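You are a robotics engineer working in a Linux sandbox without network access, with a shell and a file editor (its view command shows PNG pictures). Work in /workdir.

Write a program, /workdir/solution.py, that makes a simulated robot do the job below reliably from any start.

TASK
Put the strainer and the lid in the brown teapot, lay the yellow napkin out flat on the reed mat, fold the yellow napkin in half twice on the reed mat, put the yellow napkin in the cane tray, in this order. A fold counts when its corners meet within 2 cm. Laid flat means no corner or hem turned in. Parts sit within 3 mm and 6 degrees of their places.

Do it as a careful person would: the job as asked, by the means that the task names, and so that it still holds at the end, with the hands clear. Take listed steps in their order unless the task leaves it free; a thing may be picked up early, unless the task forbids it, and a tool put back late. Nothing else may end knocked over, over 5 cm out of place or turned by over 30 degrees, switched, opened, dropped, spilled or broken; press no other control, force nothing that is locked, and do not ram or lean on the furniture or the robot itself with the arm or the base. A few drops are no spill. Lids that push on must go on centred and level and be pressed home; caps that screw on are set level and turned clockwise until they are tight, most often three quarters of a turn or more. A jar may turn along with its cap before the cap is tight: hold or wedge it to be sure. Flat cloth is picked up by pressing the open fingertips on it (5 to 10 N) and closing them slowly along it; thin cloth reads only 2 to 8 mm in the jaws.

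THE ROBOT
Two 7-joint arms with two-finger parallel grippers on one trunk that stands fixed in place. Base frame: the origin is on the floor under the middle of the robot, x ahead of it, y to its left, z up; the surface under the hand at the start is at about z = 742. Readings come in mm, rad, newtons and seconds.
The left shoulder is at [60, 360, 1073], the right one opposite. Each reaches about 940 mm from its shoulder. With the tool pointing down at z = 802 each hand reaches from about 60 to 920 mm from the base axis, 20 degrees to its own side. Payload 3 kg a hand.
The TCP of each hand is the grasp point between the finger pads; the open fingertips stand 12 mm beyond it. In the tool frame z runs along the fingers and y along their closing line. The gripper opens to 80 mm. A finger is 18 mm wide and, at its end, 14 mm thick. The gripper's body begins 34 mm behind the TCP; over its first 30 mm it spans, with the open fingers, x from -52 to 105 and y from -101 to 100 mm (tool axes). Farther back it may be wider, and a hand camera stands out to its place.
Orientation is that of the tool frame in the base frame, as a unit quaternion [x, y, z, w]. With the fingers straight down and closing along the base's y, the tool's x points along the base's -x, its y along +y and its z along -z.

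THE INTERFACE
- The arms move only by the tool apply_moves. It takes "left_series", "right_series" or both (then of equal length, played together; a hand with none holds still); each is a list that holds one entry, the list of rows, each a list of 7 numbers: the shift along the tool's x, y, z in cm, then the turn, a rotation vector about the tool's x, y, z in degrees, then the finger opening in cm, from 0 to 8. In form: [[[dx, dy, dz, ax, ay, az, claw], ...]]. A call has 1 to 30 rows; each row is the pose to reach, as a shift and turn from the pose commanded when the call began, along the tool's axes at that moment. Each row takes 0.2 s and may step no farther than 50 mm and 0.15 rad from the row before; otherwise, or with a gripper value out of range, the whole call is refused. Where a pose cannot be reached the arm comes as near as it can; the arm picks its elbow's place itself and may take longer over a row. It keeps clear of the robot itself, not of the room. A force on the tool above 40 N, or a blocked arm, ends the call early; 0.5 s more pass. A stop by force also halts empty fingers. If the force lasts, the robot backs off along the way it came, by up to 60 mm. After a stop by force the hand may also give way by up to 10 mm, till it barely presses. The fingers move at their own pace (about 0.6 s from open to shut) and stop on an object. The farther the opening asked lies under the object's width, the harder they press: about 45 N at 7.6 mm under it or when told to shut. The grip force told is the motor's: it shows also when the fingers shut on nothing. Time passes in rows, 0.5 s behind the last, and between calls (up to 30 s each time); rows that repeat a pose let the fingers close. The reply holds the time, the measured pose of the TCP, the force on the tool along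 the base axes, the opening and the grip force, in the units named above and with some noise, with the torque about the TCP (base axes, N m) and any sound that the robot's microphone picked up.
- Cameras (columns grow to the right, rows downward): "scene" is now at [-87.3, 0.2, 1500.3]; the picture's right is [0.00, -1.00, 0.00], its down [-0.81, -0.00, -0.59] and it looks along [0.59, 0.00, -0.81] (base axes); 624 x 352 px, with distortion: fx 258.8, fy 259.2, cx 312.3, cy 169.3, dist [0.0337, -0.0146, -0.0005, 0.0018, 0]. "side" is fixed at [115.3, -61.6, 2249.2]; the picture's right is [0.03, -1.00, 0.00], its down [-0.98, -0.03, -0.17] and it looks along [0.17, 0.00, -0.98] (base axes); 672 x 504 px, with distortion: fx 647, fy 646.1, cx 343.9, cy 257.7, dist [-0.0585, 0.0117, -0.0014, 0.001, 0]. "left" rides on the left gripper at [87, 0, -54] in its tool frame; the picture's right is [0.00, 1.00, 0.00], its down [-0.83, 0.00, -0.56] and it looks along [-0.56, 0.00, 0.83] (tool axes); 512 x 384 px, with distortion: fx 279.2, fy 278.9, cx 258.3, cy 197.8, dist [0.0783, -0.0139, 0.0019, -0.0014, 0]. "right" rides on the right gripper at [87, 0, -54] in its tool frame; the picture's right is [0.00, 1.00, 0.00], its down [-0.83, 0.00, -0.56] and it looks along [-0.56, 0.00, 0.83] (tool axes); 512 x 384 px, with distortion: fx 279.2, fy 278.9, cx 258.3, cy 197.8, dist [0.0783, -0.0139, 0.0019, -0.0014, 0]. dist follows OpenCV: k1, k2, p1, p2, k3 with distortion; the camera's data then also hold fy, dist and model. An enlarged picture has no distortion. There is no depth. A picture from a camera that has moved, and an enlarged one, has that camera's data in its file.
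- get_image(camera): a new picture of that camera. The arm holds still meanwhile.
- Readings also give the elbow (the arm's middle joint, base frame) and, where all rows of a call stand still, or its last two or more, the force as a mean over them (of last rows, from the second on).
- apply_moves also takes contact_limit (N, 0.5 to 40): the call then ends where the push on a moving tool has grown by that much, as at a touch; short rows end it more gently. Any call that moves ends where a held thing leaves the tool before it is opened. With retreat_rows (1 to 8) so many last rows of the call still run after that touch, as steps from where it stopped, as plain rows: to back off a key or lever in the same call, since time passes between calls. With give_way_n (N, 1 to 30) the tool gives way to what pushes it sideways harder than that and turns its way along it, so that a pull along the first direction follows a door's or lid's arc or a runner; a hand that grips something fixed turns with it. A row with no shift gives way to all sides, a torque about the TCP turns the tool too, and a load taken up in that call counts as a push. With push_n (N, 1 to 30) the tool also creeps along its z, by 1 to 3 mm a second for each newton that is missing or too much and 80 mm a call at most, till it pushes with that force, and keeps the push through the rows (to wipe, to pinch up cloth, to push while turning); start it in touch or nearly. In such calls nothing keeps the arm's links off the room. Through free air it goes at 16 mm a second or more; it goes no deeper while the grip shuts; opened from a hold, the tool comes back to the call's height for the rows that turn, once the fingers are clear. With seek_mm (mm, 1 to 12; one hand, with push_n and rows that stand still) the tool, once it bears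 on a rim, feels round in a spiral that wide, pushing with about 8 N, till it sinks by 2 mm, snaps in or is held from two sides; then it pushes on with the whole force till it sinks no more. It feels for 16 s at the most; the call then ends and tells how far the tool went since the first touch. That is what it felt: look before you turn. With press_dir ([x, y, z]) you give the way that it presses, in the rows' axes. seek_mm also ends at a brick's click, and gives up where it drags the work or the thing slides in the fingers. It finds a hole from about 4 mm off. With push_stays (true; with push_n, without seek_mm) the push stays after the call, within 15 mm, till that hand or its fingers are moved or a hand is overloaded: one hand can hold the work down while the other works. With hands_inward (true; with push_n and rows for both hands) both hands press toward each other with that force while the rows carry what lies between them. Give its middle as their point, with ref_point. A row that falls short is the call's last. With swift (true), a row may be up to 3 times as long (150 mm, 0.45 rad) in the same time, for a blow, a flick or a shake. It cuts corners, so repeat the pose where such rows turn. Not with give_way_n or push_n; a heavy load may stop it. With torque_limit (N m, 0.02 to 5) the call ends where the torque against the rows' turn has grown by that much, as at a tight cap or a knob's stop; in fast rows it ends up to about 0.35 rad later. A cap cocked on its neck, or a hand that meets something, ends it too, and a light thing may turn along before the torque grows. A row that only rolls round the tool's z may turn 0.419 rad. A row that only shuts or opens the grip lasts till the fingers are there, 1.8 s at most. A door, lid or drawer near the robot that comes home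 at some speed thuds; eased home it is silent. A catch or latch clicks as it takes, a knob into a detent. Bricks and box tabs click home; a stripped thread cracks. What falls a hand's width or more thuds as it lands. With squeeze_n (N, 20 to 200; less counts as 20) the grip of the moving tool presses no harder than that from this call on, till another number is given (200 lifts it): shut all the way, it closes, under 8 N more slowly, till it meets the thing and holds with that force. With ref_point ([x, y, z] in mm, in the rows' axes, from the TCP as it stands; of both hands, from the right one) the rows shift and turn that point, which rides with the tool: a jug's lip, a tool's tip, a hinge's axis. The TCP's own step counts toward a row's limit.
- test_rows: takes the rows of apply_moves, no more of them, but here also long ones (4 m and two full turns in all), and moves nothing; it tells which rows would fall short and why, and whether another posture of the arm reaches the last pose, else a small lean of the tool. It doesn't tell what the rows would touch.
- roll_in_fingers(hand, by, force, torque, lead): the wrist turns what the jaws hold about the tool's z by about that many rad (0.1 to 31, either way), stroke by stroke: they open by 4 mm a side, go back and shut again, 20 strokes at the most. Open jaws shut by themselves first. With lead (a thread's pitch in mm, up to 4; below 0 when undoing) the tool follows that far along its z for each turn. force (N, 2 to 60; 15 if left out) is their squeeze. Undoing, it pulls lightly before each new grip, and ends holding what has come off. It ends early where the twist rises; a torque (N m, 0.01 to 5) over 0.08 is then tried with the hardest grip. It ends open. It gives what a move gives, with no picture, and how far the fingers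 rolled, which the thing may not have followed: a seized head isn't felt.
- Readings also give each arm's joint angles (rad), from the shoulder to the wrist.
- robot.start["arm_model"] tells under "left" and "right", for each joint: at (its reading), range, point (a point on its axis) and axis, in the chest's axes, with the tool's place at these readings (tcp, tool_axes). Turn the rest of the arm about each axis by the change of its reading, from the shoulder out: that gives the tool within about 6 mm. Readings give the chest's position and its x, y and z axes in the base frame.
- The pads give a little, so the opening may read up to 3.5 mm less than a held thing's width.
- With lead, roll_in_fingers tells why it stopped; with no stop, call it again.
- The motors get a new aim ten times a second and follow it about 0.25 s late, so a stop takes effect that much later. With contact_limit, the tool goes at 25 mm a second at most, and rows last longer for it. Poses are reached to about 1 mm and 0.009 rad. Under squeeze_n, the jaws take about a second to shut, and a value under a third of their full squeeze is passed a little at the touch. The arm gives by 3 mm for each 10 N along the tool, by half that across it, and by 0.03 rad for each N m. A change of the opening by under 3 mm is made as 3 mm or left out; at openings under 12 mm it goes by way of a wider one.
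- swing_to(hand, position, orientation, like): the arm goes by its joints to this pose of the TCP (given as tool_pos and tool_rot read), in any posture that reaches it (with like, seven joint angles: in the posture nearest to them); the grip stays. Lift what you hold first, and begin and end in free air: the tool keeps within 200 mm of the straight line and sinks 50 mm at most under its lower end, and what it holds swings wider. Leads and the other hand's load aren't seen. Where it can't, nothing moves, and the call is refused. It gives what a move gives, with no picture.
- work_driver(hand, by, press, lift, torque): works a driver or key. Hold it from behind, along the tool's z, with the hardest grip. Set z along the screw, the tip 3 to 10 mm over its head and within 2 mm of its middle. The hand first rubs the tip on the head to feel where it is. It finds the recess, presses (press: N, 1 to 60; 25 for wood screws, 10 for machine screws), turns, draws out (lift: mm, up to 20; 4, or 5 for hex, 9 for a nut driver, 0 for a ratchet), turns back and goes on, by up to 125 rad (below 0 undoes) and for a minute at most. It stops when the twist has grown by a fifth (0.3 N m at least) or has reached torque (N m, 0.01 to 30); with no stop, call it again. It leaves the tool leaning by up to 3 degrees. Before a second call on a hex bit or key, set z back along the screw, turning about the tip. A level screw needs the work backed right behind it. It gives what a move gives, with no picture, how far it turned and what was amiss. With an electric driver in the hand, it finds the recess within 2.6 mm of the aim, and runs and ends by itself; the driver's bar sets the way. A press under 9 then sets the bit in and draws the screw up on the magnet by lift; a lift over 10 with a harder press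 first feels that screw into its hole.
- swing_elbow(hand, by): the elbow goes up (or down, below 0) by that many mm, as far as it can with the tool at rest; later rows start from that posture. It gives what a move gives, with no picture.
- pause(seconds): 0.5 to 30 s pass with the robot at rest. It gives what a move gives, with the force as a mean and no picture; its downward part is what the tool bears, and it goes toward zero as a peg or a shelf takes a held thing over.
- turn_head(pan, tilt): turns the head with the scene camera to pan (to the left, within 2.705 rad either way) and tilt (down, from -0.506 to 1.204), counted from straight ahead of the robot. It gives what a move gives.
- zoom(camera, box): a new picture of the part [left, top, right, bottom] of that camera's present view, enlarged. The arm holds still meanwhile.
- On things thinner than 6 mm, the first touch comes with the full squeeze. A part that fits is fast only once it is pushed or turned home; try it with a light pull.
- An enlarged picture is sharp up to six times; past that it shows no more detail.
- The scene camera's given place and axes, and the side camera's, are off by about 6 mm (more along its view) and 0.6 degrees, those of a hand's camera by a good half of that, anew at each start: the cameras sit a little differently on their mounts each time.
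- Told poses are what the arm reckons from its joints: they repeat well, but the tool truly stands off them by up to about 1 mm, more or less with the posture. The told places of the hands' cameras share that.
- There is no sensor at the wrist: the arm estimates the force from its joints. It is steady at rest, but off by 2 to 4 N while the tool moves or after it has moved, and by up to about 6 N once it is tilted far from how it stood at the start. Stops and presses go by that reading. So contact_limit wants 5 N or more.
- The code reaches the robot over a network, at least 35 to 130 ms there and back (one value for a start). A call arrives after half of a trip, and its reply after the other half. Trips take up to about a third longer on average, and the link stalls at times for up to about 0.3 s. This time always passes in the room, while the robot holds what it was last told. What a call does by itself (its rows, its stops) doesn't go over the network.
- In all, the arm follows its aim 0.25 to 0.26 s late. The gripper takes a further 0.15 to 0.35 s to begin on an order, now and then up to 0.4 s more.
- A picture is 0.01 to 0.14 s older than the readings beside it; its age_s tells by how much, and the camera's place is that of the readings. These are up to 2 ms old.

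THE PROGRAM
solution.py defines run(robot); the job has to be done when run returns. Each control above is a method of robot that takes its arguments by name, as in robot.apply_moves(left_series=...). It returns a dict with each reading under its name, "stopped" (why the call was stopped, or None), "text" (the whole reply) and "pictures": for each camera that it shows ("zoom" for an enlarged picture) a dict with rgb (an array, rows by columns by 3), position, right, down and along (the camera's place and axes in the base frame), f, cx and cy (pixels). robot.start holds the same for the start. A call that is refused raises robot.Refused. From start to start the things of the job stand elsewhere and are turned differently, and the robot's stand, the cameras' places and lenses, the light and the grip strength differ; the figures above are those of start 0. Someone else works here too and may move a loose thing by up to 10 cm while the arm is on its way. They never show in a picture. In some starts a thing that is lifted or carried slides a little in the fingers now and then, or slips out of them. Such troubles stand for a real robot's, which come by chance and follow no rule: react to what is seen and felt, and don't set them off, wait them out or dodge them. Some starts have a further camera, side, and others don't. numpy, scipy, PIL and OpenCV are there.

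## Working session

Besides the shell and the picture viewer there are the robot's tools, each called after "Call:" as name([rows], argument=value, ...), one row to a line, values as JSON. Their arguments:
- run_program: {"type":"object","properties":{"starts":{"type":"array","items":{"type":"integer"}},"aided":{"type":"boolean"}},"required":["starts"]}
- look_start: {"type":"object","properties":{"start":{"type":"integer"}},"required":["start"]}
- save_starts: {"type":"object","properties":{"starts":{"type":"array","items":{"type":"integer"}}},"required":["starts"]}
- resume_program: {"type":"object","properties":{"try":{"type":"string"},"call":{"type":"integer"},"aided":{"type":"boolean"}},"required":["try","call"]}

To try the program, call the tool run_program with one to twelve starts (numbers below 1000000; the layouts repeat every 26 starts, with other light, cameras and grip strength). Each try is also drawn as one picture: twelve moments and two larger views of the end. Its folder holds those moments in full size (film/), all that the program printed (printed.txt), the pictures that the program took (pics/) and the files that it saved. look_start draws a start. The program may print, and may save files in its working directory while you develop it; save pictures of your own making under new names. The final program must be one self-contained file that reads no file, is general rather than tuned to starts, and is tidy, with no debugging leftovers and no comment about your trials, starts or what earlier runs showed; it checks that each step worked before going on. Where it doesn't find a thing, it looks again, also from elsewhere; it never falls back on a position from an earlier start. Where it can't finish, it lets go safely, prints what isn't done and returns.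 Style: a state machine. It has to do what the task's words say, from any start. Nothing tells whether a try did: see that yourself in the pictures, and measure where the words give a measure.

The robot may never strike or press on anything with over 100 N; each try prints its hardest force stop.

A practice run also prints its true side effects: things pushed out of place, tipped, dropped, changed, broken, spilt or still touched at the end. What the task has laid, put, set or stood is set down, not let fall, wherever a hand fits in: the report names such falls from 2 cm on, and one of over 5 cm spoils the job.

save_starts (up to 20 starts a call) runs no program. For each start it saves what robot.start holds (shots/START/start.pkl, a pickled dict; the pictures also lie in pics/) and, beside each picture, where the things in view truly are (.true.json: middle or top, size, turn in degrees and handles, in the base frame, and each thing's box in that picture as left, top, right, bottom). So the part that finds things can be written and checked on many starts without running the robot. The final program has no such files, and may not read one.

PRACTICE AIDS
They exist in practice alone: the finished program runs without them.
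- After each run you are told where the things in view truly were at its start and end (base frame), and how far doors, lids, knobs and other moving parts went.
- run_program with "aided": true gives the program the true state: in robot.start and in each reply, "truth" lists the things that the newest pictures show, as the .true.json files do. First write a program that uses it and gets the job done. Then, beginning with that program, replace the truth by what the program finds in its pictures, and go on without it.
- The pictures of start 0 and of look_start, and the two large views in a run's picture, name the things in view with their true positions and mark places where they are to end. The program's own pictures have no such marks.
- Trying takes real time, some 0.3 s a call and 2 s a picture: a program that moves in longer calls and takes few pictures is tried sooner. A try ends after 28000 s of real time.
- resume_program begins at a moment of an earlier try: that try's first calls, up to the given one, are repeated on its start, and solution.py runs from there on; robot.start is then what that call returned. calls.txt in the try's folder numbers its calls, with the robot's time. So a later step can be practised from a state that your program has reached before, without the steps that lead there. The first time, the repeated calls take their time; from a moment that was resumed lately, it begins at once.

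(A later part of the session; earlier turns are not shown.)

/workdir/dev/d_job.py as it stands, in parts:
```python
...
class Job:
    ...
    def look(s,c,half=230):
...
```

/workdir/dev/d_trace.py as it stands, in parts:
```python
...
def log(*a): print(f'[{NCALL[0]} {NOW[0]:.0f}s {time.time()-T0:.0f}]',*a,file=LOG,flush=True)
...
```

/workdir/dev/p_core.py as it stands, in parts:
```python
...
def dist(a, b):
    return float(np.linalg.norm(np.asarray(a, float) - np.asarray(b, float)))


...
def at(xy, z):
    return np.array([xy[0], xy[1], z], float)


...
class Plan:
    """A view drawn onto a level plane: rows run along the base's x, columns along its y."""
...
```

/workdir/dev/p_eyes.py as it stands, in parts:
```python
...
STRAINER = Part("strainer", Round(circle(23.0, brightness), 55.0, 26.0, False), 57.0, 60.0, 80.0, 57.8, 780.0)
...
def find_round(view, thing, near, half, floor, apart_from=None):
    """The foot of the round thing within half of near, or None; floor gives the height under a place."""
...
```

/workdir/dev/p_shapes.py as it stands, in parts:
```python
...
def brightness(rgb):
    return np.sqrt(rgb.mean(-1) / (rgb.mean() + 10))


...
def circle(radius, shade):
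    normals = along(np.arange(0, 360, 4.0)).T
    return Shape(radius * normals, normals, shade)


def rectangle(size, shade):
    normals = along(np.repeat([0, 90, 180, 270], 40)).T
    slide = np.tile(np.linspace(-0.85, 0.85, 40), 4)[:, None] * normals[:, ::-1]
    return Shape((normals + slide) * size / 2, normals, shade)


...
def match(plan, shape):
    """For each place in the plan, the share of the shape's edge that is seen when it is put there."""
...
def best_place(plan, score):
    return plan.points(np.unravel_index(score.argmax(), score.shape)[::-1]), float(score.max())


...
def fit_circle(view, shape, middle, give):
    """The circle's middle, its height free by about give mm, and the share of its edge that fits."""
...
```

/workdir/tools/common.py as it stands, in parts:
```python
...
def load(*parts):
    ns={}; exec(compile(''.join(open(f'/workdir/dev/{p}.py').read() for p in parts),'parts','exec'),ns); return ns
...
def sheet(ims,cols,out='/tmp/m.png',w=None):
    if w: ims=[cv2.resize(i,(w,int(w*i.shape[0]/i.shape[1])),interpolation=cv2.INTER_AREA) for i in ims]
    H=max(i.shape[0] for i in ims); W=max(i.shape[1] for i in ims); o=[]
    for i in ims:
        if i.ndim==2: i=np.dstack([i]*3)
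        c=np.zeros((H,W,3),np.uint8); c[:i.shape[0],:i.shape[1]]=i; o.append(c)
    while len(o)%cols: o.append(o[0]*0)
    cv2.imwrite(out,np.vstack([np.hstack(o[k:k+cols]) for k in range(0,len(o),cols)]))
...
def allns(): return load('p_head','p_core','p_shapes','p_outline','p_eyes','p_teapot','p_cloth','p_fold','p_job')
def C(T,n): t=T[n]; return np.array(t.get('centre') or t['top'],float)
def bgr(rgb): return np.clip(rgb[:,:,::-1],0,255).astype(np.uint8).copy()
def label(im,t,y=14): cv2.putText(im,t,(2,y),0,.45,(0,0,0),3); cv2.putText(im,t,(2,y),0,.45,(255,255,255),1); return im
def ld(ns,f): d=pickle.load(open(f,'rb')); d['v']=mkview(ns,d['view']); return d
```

View /tmp/m.png

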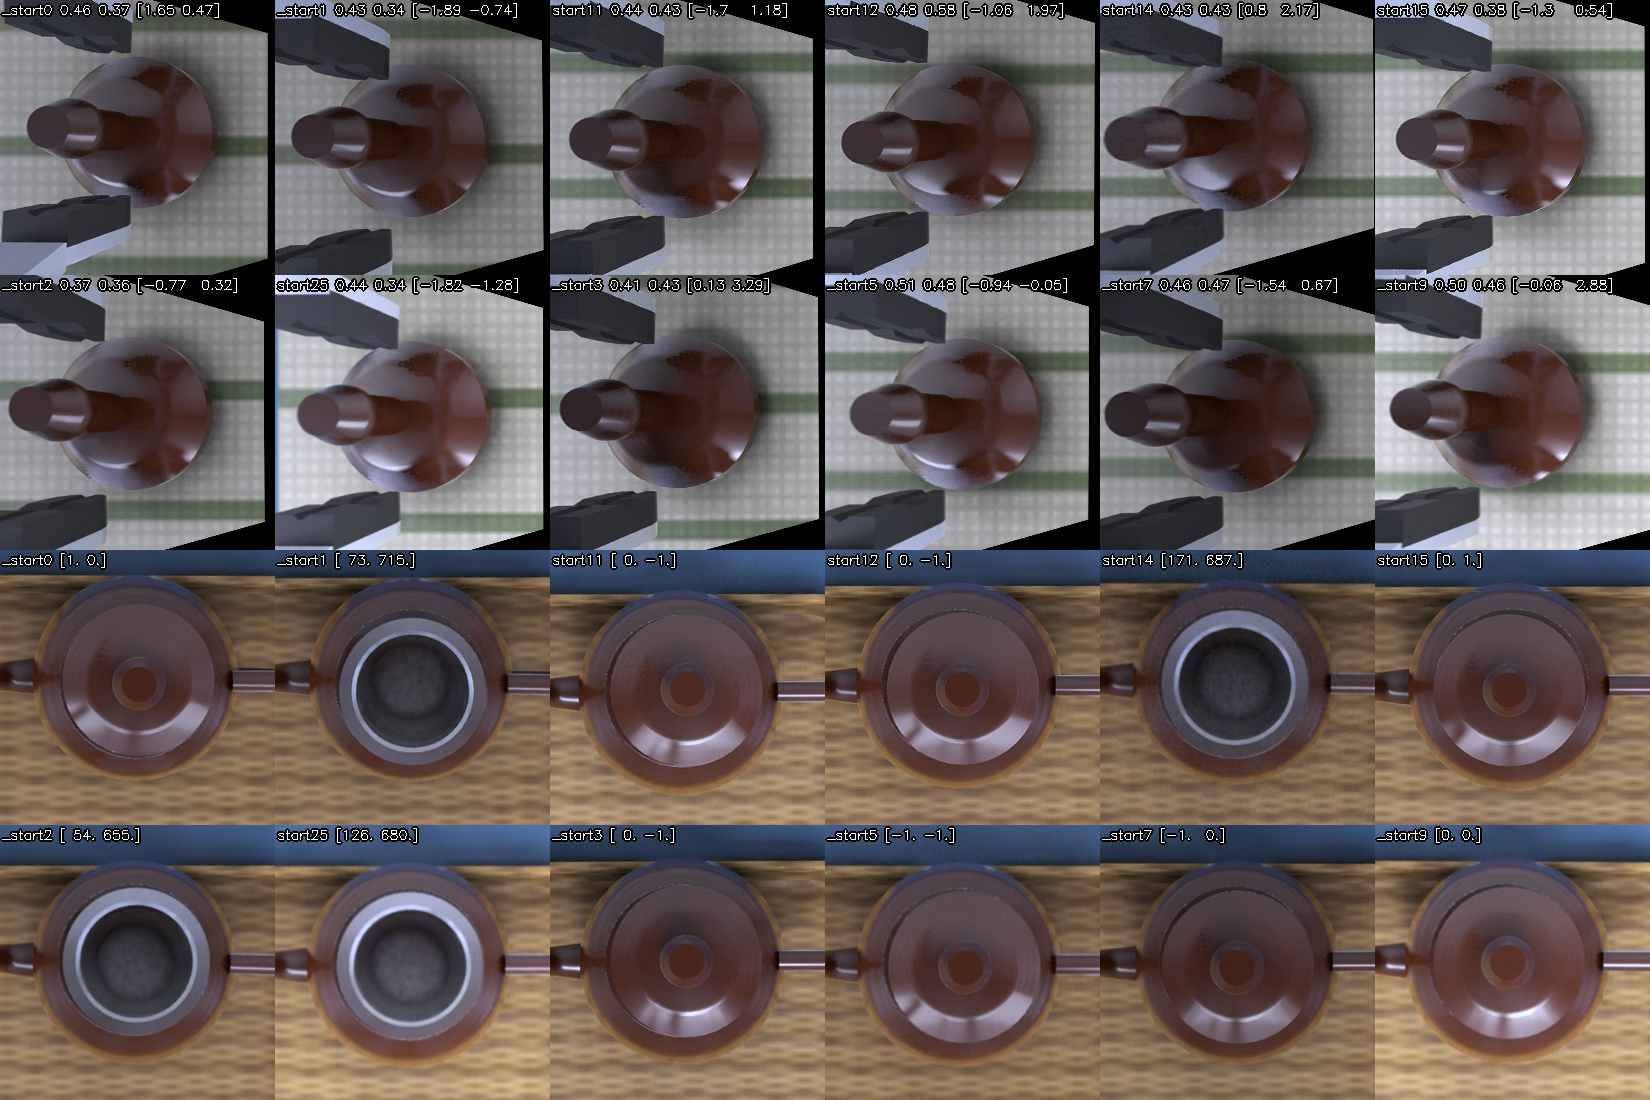

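```bash
cd /workdir; for s in 15 5 7; do echo == $s; grep -E "STATE|held thing|SWING|TEXT|REFUS" runs/017_start$s/log.txt | cut -c1-170; done; grep -hE "SWING|TEXT|REFUS" runs/017*/log.txt | cut -c1-200; grep -hE "part_slipped|see" runs/017_start{3,9,11,12}/log.txt | cut -c1-100
cat > /tmp/t7.py <<'E'
import sys; sys.path.insert(0,'/workdir/tools')
from common import *
ns=allns(); globals().update(ns)
ims=[]
for run in sorted(glob.glob('runs/017*')):
    f=sorted(glob.glob(run+'/v*_survey_right.pkl'))[-1]
    d=ld(ns,f); v=d['v']; L=C(d['truth'],'cane tray')
    pl=Plan(v,L,np.array([240,170]),760,1.); im=bgr(pl.rgb[::-1,::-1]); cv2.rectangle(im,(60,60),(280,420),(0,255,0),1); ims.append(label(im,run[-7:]))
sheet(ims,6)
E
python3 /tmp/t7.py
```

```text
== 15
[0 0s 0] STATE survey
[11 17s 29] STATE find_part
[23 36s 62] STATE pick_part
[30 48s 78] STATE set_part_on_mat
[34 55s 92] STATE pick_part
[41 67s 107] STATE seat_part
[43 69s 111]    STOP stopped in row 4 (right hand): the held thing left the tool; the commanded pose is now the [79.7, 43.0]
[43 69s 111] STATE part_slipped ('rainer', [602.0, -52.0, 770.0], 0) ('ot lid', [786.0, 396.0, 756.0], 0) ('teapot', [720.0, -320.0, 785.0], 0)
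[44 70s 112] STATE find_part
[46 74s 119] STATE pick_part
[53 84s 132] STATE seat_part
[58 90s 144] STATE part_slipped ('rainer', [718.0, -322.0, 844.0], 0) ('ot lid', [786.0, 396.0, 756.0], 0) ('teapot', [720.0, -320.0, 785.0], 0)
[59 90s 146]    STOP stopped in row 1 (right hand): the held thing left the tool; the commanded pose is now the [79.7, 19.9]
[59 90s 146] STATE check_seat ('rainer', [718.0, -322.0, 808.0], 0) ('ot lid', [786.0, 396.0, 756.0], 0) ('teapot', [720.0, -320.0, 785.0], 0)
[61 93s 149] STATE find_part
[63 97s 154] STATE pick_part
[70 105s 166] STATE set_part_on_mat
[74 113s 178] STATE pick_part
[81 122s 190] STATE pick_part
[88 130s 200] STATE seat_part
[96 140s 220] STATE check_seat ('rainer', [718.0, -322.0, 808.0], 0) ('ot lid', [718.0, -321.0, 846.0], 0) ('teapot', [720.0, -320.0, 785.0], 0)
== 5
[0 0s 0] STATE survey
[11 18s 33] STATE find_part
[13 21s 40] STATE pick_part
[20 30s 57] STATE set_part_on_mat
[22 33s 65]    STOP stopped in row 9 (left hand): the held thing left the tool; the commanded pose is now the  [49.9, 80.0]
[22 33s 65] STATE part_slipped ('rainer', [639.0, 93.0, 770.0], 0) ('ot lid', [672.0, 449.0, 756.0], 0) ('teapot', [620.0, -270.0, 785.0], 0)
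[23 34s 67] STATE find_part
[25 36s 71] STATE pick_part
[32 47s 89] STATE seat_part
[40 59s 115] STATE check_seat ('rainer', [620.0, -273.0, 808.0], 0) ('ot lid', [672.0, 449.0, 756.0], 0) ('teapot', [620.0, -270.0, 785.0], 0)
[42 61s 119] STATE find_part
[44 65s 127] STATE pick_part
[51 74s 142] STATE set_part_on_mat
[55 81s 155] STATE pick_part
[62 91s 171] STATE seat_part
[64 94s 175]    STOP stopped in row 4 (right hand): the held thing left the tool; the commanded pose is now the [80.0, 0.0]
[64 94s 175] STATE part_slipped ('rainer', [620.0, -273.0, 808.0], 0) ('ot lid', [605.0, -67.0, 758.0], 0) ('teapot', [620.0, -270.0, 785.0], 0)
[65 95s 176] STATE find_part
[67 99s 183] STATE pick_part
[74 110s 197] STATE seat_part
[82 120s 218] STATE check_seat ('rainer', [620.0, -273.0, 808.0], 0) ('ot lid', [619.0, -274.0, 846.0], 0) ('teapot', [620.0, -270.0, 785.0], 0)
== 7
[0 0s 0] STATE survey
[11 17s 32] STATE find_part
[13 20s 38] STATE pick_part
[20 28s 55] STATE set_part_on_mat
[22 31s 61]    STOP stopped in row 6 (left hand): the held thing left the tool; the commanded pose is now the  [40.3, 80.0]
[22 31s 61] STATE part_slipped ('rainer', [631.0, 101.0, 770.0], 0) ('ot lid', [681.0, 424.0, 756.0], 0) ('teapot', [670.0, -370.0, 785.0], 0)
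[23 32s 63] STATE find_part
[25 34s 68] STATE pick_part
[32 44s 86] STATE seat_part
[40 56s 115] STATE check_seat ('rainer', [668.0, -374.0, 808.0], 0) ('ot lid', [681.0, 424.0, 756.0], 0) ('teapot', [669.0, -371.0, 785.0], 0)
[42 58s 120] STATE find_part
[44 62s 127] STATE pick_part
[51 70s 141] STATE set_part_on_mat
[55 77s 154] STATE pick_part
[62 86s 168] STATE pick_part
[69 93s 179] STATE pick_part
[76 100s 189] STATE pick_part
[83 107s 199] STATE pick_part
[90 114s 209] STATE pick_part
[97 122s 222] STATE seat_part
[105 131s 240] STATE check_seat ('rainer', [668.0, -374.0, 808.0], 0) ('ot lid', [667.0, -374.0, 846.0], 0) ('teapot', [669.0, -371.0, 785.0], 0)
[7 13s 20]    SWING left True
[9 16s 25]    TEXT ['left hand out of reach, approached as far as the arm can: row 8 (row 8: the arm is stretched; short by 3.0 mm and 0.052 rad)']
[54 83s 142]    TEXT ['left hand out of reach, approached as far as the arm can: row 8 (row 8: the arm is stretched; short by 9.0 mm and 0.122 rad)']
[56 85s 144]    TEXT ['left hand out of reach, approached as far as the arm can: row 2 (row 2: the arm is stretched; short by 8.0 mm and 0.105 rad)']
[57 89s 150]    SWING left False
[69 111s 200]    SWING left True
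[16 26s 45]    see [744.8 171.9 740. ] [('rainer', [745.0, 172.0, 768.0], 0)]
[19 29s 50]    see [745.7 171.7 740.5] [('rainer', [745.0, 172.0, 768.0], 0)]
[27 42s 72]    see [585.5 -28.2 742. ] [('rainer', [585.0, -30.0, 770.0], 0)]
[30 45s 77]    see [585.4 -27.9 743. ] [('rainer', [585.0, -30.0, 770.0], 0)]
[46 68s 120]    see [713.2 300.4 740. ] [('ot lid', [713.0, 301.0, 756.0], 0)]
[49 71s 126]    see [712.3 300.4 741.4] [('ot lid', [713.0, 301.0, 756.0], 0)]
[57 85s 145]    see [616.5 -28.7 742. ] [('ot lid', [616.0, -31.0, 758.0], 0)]
[60 88s 149]    see None [('ot lid', [616.0, -31.0, 758.0], 0)]
[64 92s 155]    see [616.4 -28.8 742. ] [('ot lid', [616.0, -31.0, 758.0], 0)]
[67 95s 160]    see None [('ot lid', [616.0, -31.0, 758.0], 0)]
[71 99s 166]    see [616.5 -28.7 742. ] [('ot lid', [616.0, -31.0, 758.0], 0)]
[74 102s 171]    see None [('ot lid', [616.0, -31.0, 758.0], 0)]
[78 107s 177]    see [616.2 -28.8 742. ] [('ot lid', [616.0, -31.0, 758.0], 0)]
[81 110s 180]    see None [('ot lid', [616.0, -31.0, 758.0], 0)]
[85 114s 187]    see [616.2 -28.8 742. ] [('ot lid', [616.0, -31.0, 758.0], 0)]
[88 117s 191]    see [616.1 -27.7 742. ] [('ot lid', [616.0, -31.0, 758.0], 0)]
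[16 25s 42]    see [789.4 244.3 740. ] [('rainer', [791.0, 246.0, 768.0], 0)]
[19 28s 47]    see [835. 194. 740.] [('rainer', [834.0, 197.0, 768.0], 0)]
[23 32s 54]    see [835.1 194.1 737.1] [('rainer', [834.0, 197.0, 768.0], 0)]
[26 35s 59]    see [832.1 195.6 740. ] [('rainer', [834.0, 197.0, 768.0], 0)]
[29 38s 64]    see [833.5 195.2 739.8] [('rainer', [834.0, 197.0, 768.0], 0)]
[37 52s 87]    see [596.4  -8.6 742. ] [('rainer', [597.0, -10.0, 770.0], 0)]
[40 55s 92]    see [596.7  -7.5 742. ] [('rainer', [597.0, -10.0, 770.0], 0)]
[56 77s 138]    see [675.3 385.3 740. ] [('ot lid', [676.0, 387.0, 756.0], 0)]
[59 80s 142]    see [675.5 384.9 740.5] [('ot lid', [676.0, 387.0, 756.0], 0)]
[67 94s 163]    see [656.1  -7.  742. ] [('ot lid', [656.0, -9.0, 758.0], 0)]
[70 97s 167]    see [655.9  -6.1 742. ] [('ot lid', [656.0, -9.0, 758.0], 0)]
[16 25s 46]    see [730.7 143.2 740. ] [('rainer', [730.0, 142.0, 768.0], 0)]
[19 28s 53]    see [731.3 143.  740.6] [('rainer', [730.0, 142.0, 768.0], 0)]
[27 40s 76]    see [582.5 -29.7 742. ] [('rainer', [584.0, -30.0, 770.0], 0)]
[30 43s 81]    see [582.4 -30.2 742.8] [('rainer', [584.0, -30.0, 770.0], 0)]
[46 69s 131]    see [897.4 165.3 740. ] [('ot lid', [897.0, 165.0, 756.0], 0)]
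[49 72s 136]    see [897.2 164.8 740.7] [('ot lid', [897.0, 165.0, 756.0], 0)]
[57 88s 162]    see [583.  -28.3 742. ] [('ot lid', [585.0, -29.0, 758.0], 0)]
[60 91s 166]    see [583.3 -27.8 742. ] [('ot lid', [585.0, -29.0, 758.0], 0)]
[16 25s 43]    see [682.2 408.4 740. ] [('rainer', [683.0, 409.0, 768.0], 0)]
[19 28s 49]    see [683.2 408.5 740.2] [('rainer', [683.0, 409.0, 768.0], 0)]
[27 43s 75]    see [594.7  20.6 742. ] [('rainer', [595.0, 19.0, 770.0], 0)]
[30 46s 80]    see [594.7  20.6 743. ] [('rainer', [595.0, 19.0, 770.0], 0)]
[46 70s 122]    see [635.2 518.4 740. ] [('ot lid', [635.0, 519.0, 756.0], 0)]
[49 73s 127]    see [634.8 518.2 741. ] [('ot lid', [635.0, 519.0, 756.0], 0)]
[57 88s 148]    see [596.3  21.7 742. ] [('ot lid', [597.0, 20.0, 758.0], 0)]
[60 91s 152]    see [595.9  22.  742.8] [('ot lid', [597.0, 20.0, 758.0], 0)]
```

View /tmp/m.png

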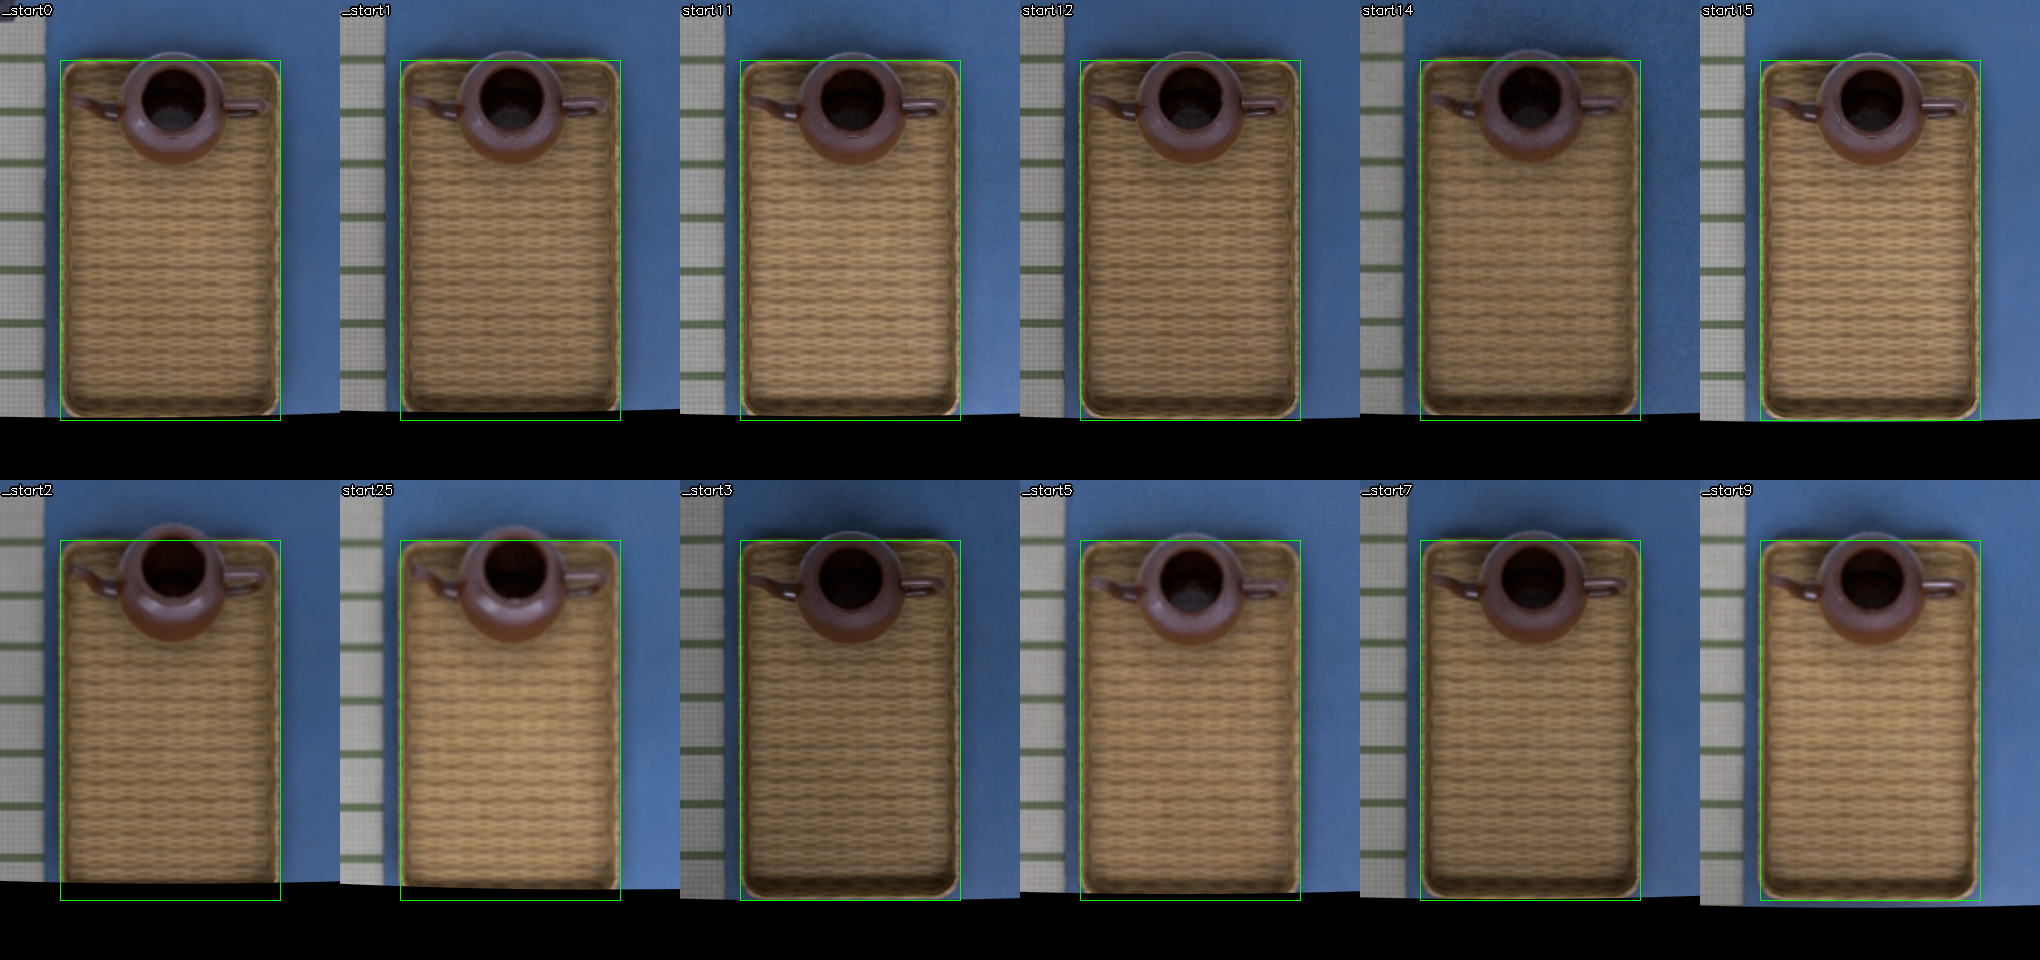

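```bash
cd /workdir; sed -n '/^\[46 /,/^\[61 /p' runs/017_start15/log.txt | cut -c1-220; sed -n 50,62p runs/017_start15/calls.txt | cut -c1-250; sed -n '/^\[11 /,/^\[23 /p' runs/017_start15/log.txt | cut -c1-220;  grep -l "arm is stretched" runs/017*/log.txt; grep -B8 -A6 "short by 9.0" runs/017*/log.txt | cut -c1-220
```

```text
[46 74s 119] STATE pick_part
[49 79s 126]    see [600.8 -51.8 742. ] [('rainer', [602.0, -52.0, 770.0], 0)]
[51 82s 129]    moved {'contact_limit': 7} R[600.8 -51.9 802.1] F[-0.5 -0.5 -0.6] o79.9
[52 82s 130]    see [600.6 -51.6 742.5] [('rainer', [602.0, -52.0, 770.0], 0)]
[53 84s 132] STATE seat_part
[57 89s 142]    pot [ 718.4 -323.3] [('rainer', [718.0, -272.0, 859.0], 0), ('ot lid', [786.0, 396.0, 756.0], 0), ('teapot', [720.0, -320.0, 785.0], 0)]
[58 90s 144] STATE part_slipped ('rainer', [718.0, -322.0, 844.0], 0) ('ot lid', [786.0, 396.0, 756.0], 0) ('teapot', [720.0, -320.0, 785.0], 0)
[59 90s 146]    STOP stopped in row 1 (right hand): the held thing left the tool; the commanded pose is now the [79.7, 19.9]
[59 90s 146] STATE check_seat ('rainer', [718.0, -322.0, 808.0], 0) ('ot lid', [786.0, 396.0, 756.0], 0) ('teapot', [720.0, -320.0, 785.0], 0)
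[61 93s 149] STATE find_part
50 80.1 s apply_moves
51 81.9 s apply_moves
52 82.0 s zoom
53 84.2 s apply_moves
54 85.0 s apply_moves
55 87.0 s apply_moves
56 88.6 s apply_moves
57 88.7 s zoom
58 89.9 s apply_moves
59 90.5 s apply_moves
60 93.0 s apply_moves
61 93.1 s zoom
62 96.6 s apply_moves
[11 17s 29]    pot [ 718.5 -321.8] [('rainer', [894.0, 250.0, 768.0], 0), ('ot lid', [786.0, 396.0, 756.0], 0), ('teapot', [720.0, -320.0, 785.0], 0)]
[11 17s 29]    tray [ 615.4 -320.4] 0 [597.0, -320.0, 751.0]
[11 17s 29] STATE find_part
[23 36s 62] STATE pick_part
runs/017_start2/log.txt
runs/017_start25/log.txt
runs/017_start25/log.txt-[40 60s 103]    see [ 517.6 -125.3  742. ] [('rainer', [519.0, -126.0, 770.0], 0)]
runs/017_start25/log.txt-[41 62s 105] STATE seat_part
runs/017_start25/log.txt-[45 67s 118]    pot [ 768.  -622.7] [('rainer', [771.0, -572.0, 862.0], 0), ('ot lid', [895.0, 57.0, 756.0], 0), ('teapot', [770.0, -620.0, 785.0], 0)]
runs/017_start25/log.txt-[48 72s 128]    STOP stopped in row 12 (right hand): the force on the tool changed by as much as was asked; the [79.6, 57.4]
runs/017_start25/log.txt-[48 72s 128]    moved {'contact_limit': 6} R[ 768.7 -622.5  839.9] F[ 1.5 -0.3  2.5] o57.4
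runs/017_start25/log.txt-[49 74s 131] STATE check_seat ('rainer', [769.0, -623.0, 808.0], 0) ('ot lid', [895.0, 57.0, 756.0], 0) ('teapot', [770.0, -620.0, 785.0], 0)
runs/017_start25/log.txt-[51 77s 135] STATE find_part
runs/017_start25/log.txt-[53 80s 140] STATE pick_part
runs/017_start25/log.txt:[54 83s 142]    TEXT ['left hand out of reach, approached as far as the arm can: row 8 (row 8: the arm is stretched; short by 9.0 mm and 0.122 rad)']
runs/017_start25/log.txt-[56 85s 144]    TEXT ['left hand out of reach, approached as far as the arm can: row 2 (row 2: the arm is stretched; short by 8.0 mm and 0.105 rad)']
runs/017_start25/log.txt-[57 89s 150]    SWING left False
runs/017_start25/log.txt-[59 90s 153]    see [895.3  55.6 741.9] [('ot lid', [895.0, 57.0, 756.0], 0)]
runs/017_start25/log.txt-[61 93s 163]    moved {'contact_limit': 7} L[894.3  55.4 775.7] F[ 0.2  0.9 -0.3] o49.6
runs/017_start25/log.txt-[62 93s 164]    see [894.9  54.8 740. ] [('ot lid', [895.0, 57.0, 756.0], 0)]
runs/017_start25/log.txt-[63 96s 172] STATE set_part_on_mat
```

```bash
cd /workdir; cat > /tmp/t8.py <<'E'
import sys,json; sys.path.insert(0,'/workdir/tools')
from common import *
ns=allns(); globals().update(ns)
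R={}
for s in range(26):
    T={}
    for f in glob.glob(f'shots/{s}/pics/*.true.json'):
        d=json.load(open(f))
        for t in (d if isinstance(d,list) else d.get('things',d)): T[t['name']]=t
    m=C(T,'reed mat')
    for n in T: R.setdefault(n,[]).append((C(T,n)-m)[:2])
for n,v in R.items(): print(n,len(v),np.min(v,0),np.max(v,0))
def shadeA(rgb): l=np.log(rgb+8); return 3*l[...,1]-2*l[...,0]
def shadeB(rgb): l=np.log(rgb+8); return 2.5*l[...,1]-2*l[...,0]
def dark(rgb): return -3*brightness(rgb)
for sh in (not_brown,shadeB,shadeA):
  for pat in ('pick_part_right','pick_part_left','find_part_left'):
    out=[]
    for f in sorted(glob.glob(f'runs/017*/v*_{pat}.pkl')):
        d=ld(ns,f); v=d['v']; T=d['truth']
        if pat!='find_part_left' and C(T,'teapot strainer')[2]<800 or C(T,'brown teapot lid')[2]>800: continue
        L=C(T,'brown teapot lid'); z=T['brown teapot lid']['foot_top_z'][0]+9; e=circle(30.3,sh)
        m,s=fit_circle(v,e,at(L,z),0.1); p2=Plan(v,L,55,z,.7 if pat[0]=='p' else 1.5); sp,q=best_place(p2,match(p2,e)); out.append((q,s,dist(m[:2],L[:2]),dist(sp,L[:2])))
    print(sh.__name__,pat,len(out),'min',np.min(out,0),'p20',np.percentile(out,20,axis=0),'med',np.median(out,0),'max',np.max(out,0))
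for run in sorted(glob.glob('runs/017*')):
    f=sorted(glob.glob(run+'/v*_check_seat_right.pkl'))[-1]; d=ld(ns,f); v=d['v']; L=C(d['truth'],'brown teapot lid')
    if L[2]<800: continue
    o=[]
    for e,z in ((circle(30.3,dark),839),(circle(9.0,dark),856),(circle(6.0,not_brown),863),(circle(5.5,not_brown),863)):
        p2=Plan(v,d['pot'],50,z,.5); sc=match(p2,e); sp,q=best_place(p2,sc); m,s=fit_circle(v,e,at(sp,z),0.1); o.append(f'{q:.2f} {s:.2f} {sp-d["pot"]} {m[:2]-d["pot"]}')
    print(run[-7:],(L-C(d['truth'],'teapot strainer'))[:2],' | '.join(o))
E
python3 /tmp/t8.py
```

```text
teapot strainer 26 [107. 106.] [318. 433.]
brown teapot lid 26 [ 70. 285.] [282. 475.]
yellow napkin 26 [-107.  307.] [-35. 395.]
reed mat 26 [0. 0.] [0. 0.]
tea tray 26 [ -18. -350.] [ -18. -350.]
brown teapot 20 [ 105. -350.] [ 105. -350.]
cane tray 18 [ -18. -350.] [ -18. -350.]
small oil dish 1 [  47. 1070.] [  47. 1070.]
not_brown pick_part_right 150 min [0.37 0.28 0.8  0.5 ] p20 [0.42 0.34 1.44 1.49] med [0.59 0.71 1.76 1.84] max [0.75 1.   3.38 3.93]
not_brown pick_part_left 25 min [0.62 0.31 0.18 0.42] p20 [0.73 0.64 0.61 0.55] med [0.86 0.89 1.18 1.14] max [ 0.88  1.    2.58 23.03]
not_brown find_part_left 30 min [0.   0.   0.   0.71] p20 [0.84 0.53 0.52 0.71] med [0.85 0.64 1.1  1.27] max [ 0.86  0.8   2.75 77.78]
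shadeB pick_part_right 150 min [0.39 0.27 0.61 0.5 ] p20 [0.43 0.38 1.43 1.73] med [0.57 0.65 1.79 1.82] max [0.72 0.93 2.99 3.96]
shadeB pick_part_left 25 min [0.59 0.26 0.22 0.42] p20 [0.7  0.54 0.79 0.57] med [0.82 0.86 1.23 1.17] max [ 0.87  1.    2.74 23.03]
shadeB find_part_left 30 min [0.   0.   0.   0.71] p20 [0.8  0.44 0.7  1.12] med [0.82 0.52 1.17 1.41] max [ 0.85  0.66  3.08 77.78]
shadeA pick_part_right 150 min [0.43 0.27 0.56 0.5 ] p20 [0.46 0.37 1.44 1.49] med [0.57 0.62 1.74 1.84] max [ 0.73  0.89  3.01 14.73]
shadeA pick_part_left 25 min [0.48 0.18 0.1  0.5 ] p20 [0.67 0.54 0.86 0.57] med [0.77 0.76 1.24 1.08] max [ 0.86  1.    3.24 23.72]
shadeA find_part_left 30 min [0.   0.   0.   0.71] p20 [0.76 0.4  0.73 1.12] med [0.78 0.47 1.18 2.55] max [ 0.85  0.62  3.52 77.78]
_start0 [1. 0.] 0.73 0.70 [1.5 0. ] [1.13 0.02] | 0.44 0.27 [-15.  12.] [-12.86  11.07] | 0.77 0.99 [1.5 0. ] [1.29 0.03] | 0.73 1.00 [1. 0.] [1.28 0.03]
start11 [ 0. -1.] 0.66 0.73 [ 0.  -0.5] [-0.02 -0.5 ] | 0.48 0.23 [ 11.  -39.5] [ 11.13 -39.57] | 0.73 0.99 [ 0.  -0.5] [ 0.07 -0.58] | 0.67 0.94 [ 0.  -0.5] [ 0.31 -0.59]
start12 [ 0. -1.] 0.77 0.86 [-0.5 -1. ] [-0.2 -0.7] | 0.39 0.24 [-18.   7.] [-17.43   6.12] | 0.77 1.00 [ 0.  -0.5] [-0.22 -0.65] | 0.72 1.00 [-0.5 -0.5] [-0.29 -0.64]
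start15 [0. 1.] 0.65 0.78 [-0.5  0. ] [-0.4  -0.04] | 0.40 0.21 [-17.  -10.5] [-15.95 -10.81] | 0.75 0.99 [-0.5  0. ] [-0.51 -0.04] | 0.69 0.98 [-0.5  0. ] [-0.31  0.02]
_start3 [ 0. -1.] 0.60 0.66 [ 0.  -1.5] [-0.07 -1.22] | 0.50 0.21 [-18.5  -7. ] [-18.02  -5.92] | 0.77 0.96 [ 0. -1.] [ 0.04 -1.16] | 0.71 0.97 [ 0. -1.] [ 0.28 -1.12]
_start5 [-1. -1.] 0.76 0.86 [-1.  -0.5] [-1.08 -0.49] | 0.45 0.33 [ 11.5 -40. ] [ 11.7  -39.63] | 0.76 1.00 [-1.  -0.5] [-1.02 -0.45] | 0.73 1.00 [-1.  -0.5] [-1.04 -0.44]
_start7 [-1.  0.] 0.60 0.78 [-1.5  0. ] [-1.17  0.21] | 0.44 0.22 [-18.5  -9. ] [-17.37  -9.14] | 0.75 0.98 [-1.  0.] [-1.21  0.24] | 0.70 0.97 [-1.5  0. ] [-1.    0.29]
_start9 [0. 0.] 0.52 0.67 [-1. -1.] [-0.61 -0.76] | 0.52 0.23 [-18.5  -8.5] [-17.73  -8.98] | 0.72 0.90 [-0.5 -0.5] [-0.61 -0.76] | 0.68 0.88 [-0.5 -1. ] [-0.28 -0.74]
```

```bash
cd /workdir; cat > /tmp/t9.py <<'E'
import sys,json; sys.path.insert(0,'/workdir/tools')
from common import *
ns=allns(); globals().update(ns)
ims=[]
for f in sorted(glob.glob('runs/017_start15/v*_survey_*t.pkl'))+sorted(glob.glob('runs/017_start15/v*_find_part_*.pkl'))[:4]:
    d=ld(ns,f); ims.append(label(bgr(d['v'].rgb),f[-28:]+str(d['v'].position.round())))
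sheet(ims,3)
E
python3 /tmp/t9.py
```

```text
(no output)
```

View /tmp/m.png

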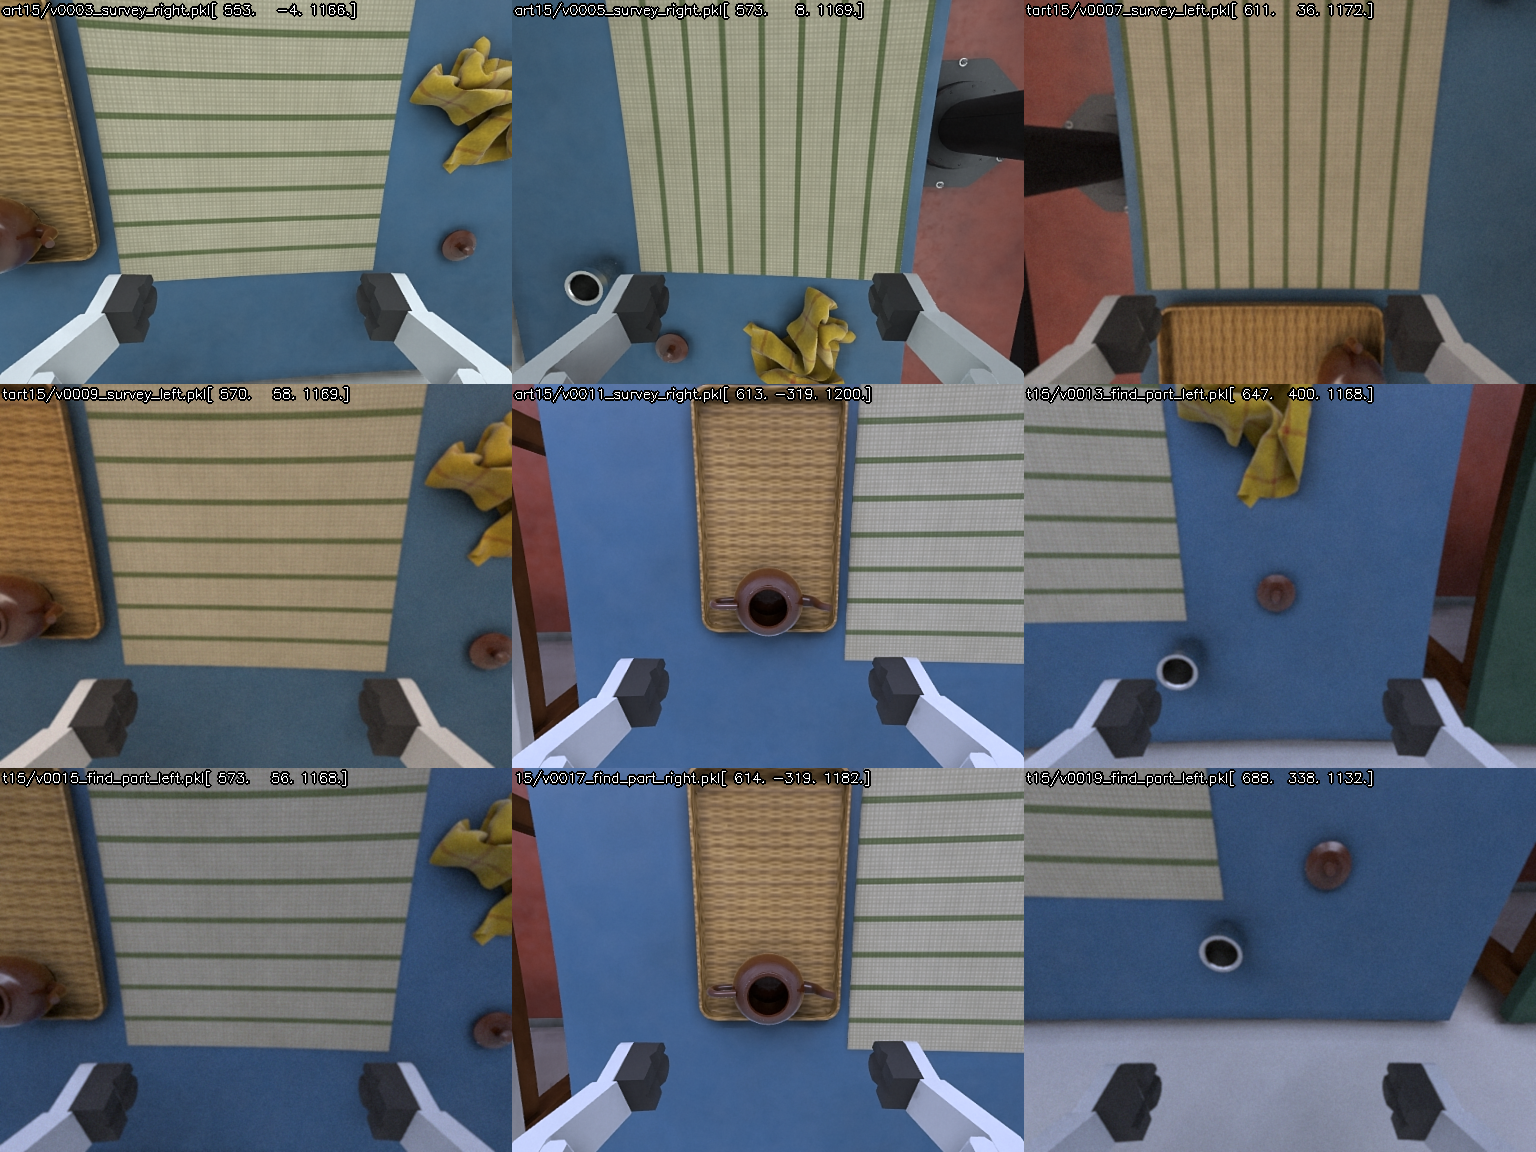

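```bash
cd /workdir; cat > /tmp/t10.py <<'E'
import sys,json; sys.path.insert(0,'/workdir/tools')
from common import *
ns=allns(); globals().update(ns)
ims=[]
for f in sorted(glob.glob('runs/017*/v*_find_part_left.pkl')):
    d=ld(ns,f); v=d['v']; L=C(d['truth'],'teapot strainer')
    if L[2]>800: continue
    e=STRAINER.look.edge; z=d['truth']['teapot strainer']['foot_top_z'][0]+55
    m,s=fit_circle(v,e,at(L,z),0.1); p2=Plan(v,L,55,z,1.5); sp,q=best_place(p2,match(p2,e))
    r=find_round(v,STRAINER.look,v.position[:2]+(30,0),330,lambda p:740.)
    im=bgr(Plan(v,L,45,z,.4).rgb[::-1,::-1]); cv2.circle(im,(112,112),57,(0,255,0),1)
    ims.append(label(label(im,f'{f[9:17]} {q:.2f} {s:.2f} {r is not None}'),str((L-v.position).round()),30))
sheet(ims,8)
E
python3 /tmp/t10.py
```

```text
(no output)
```

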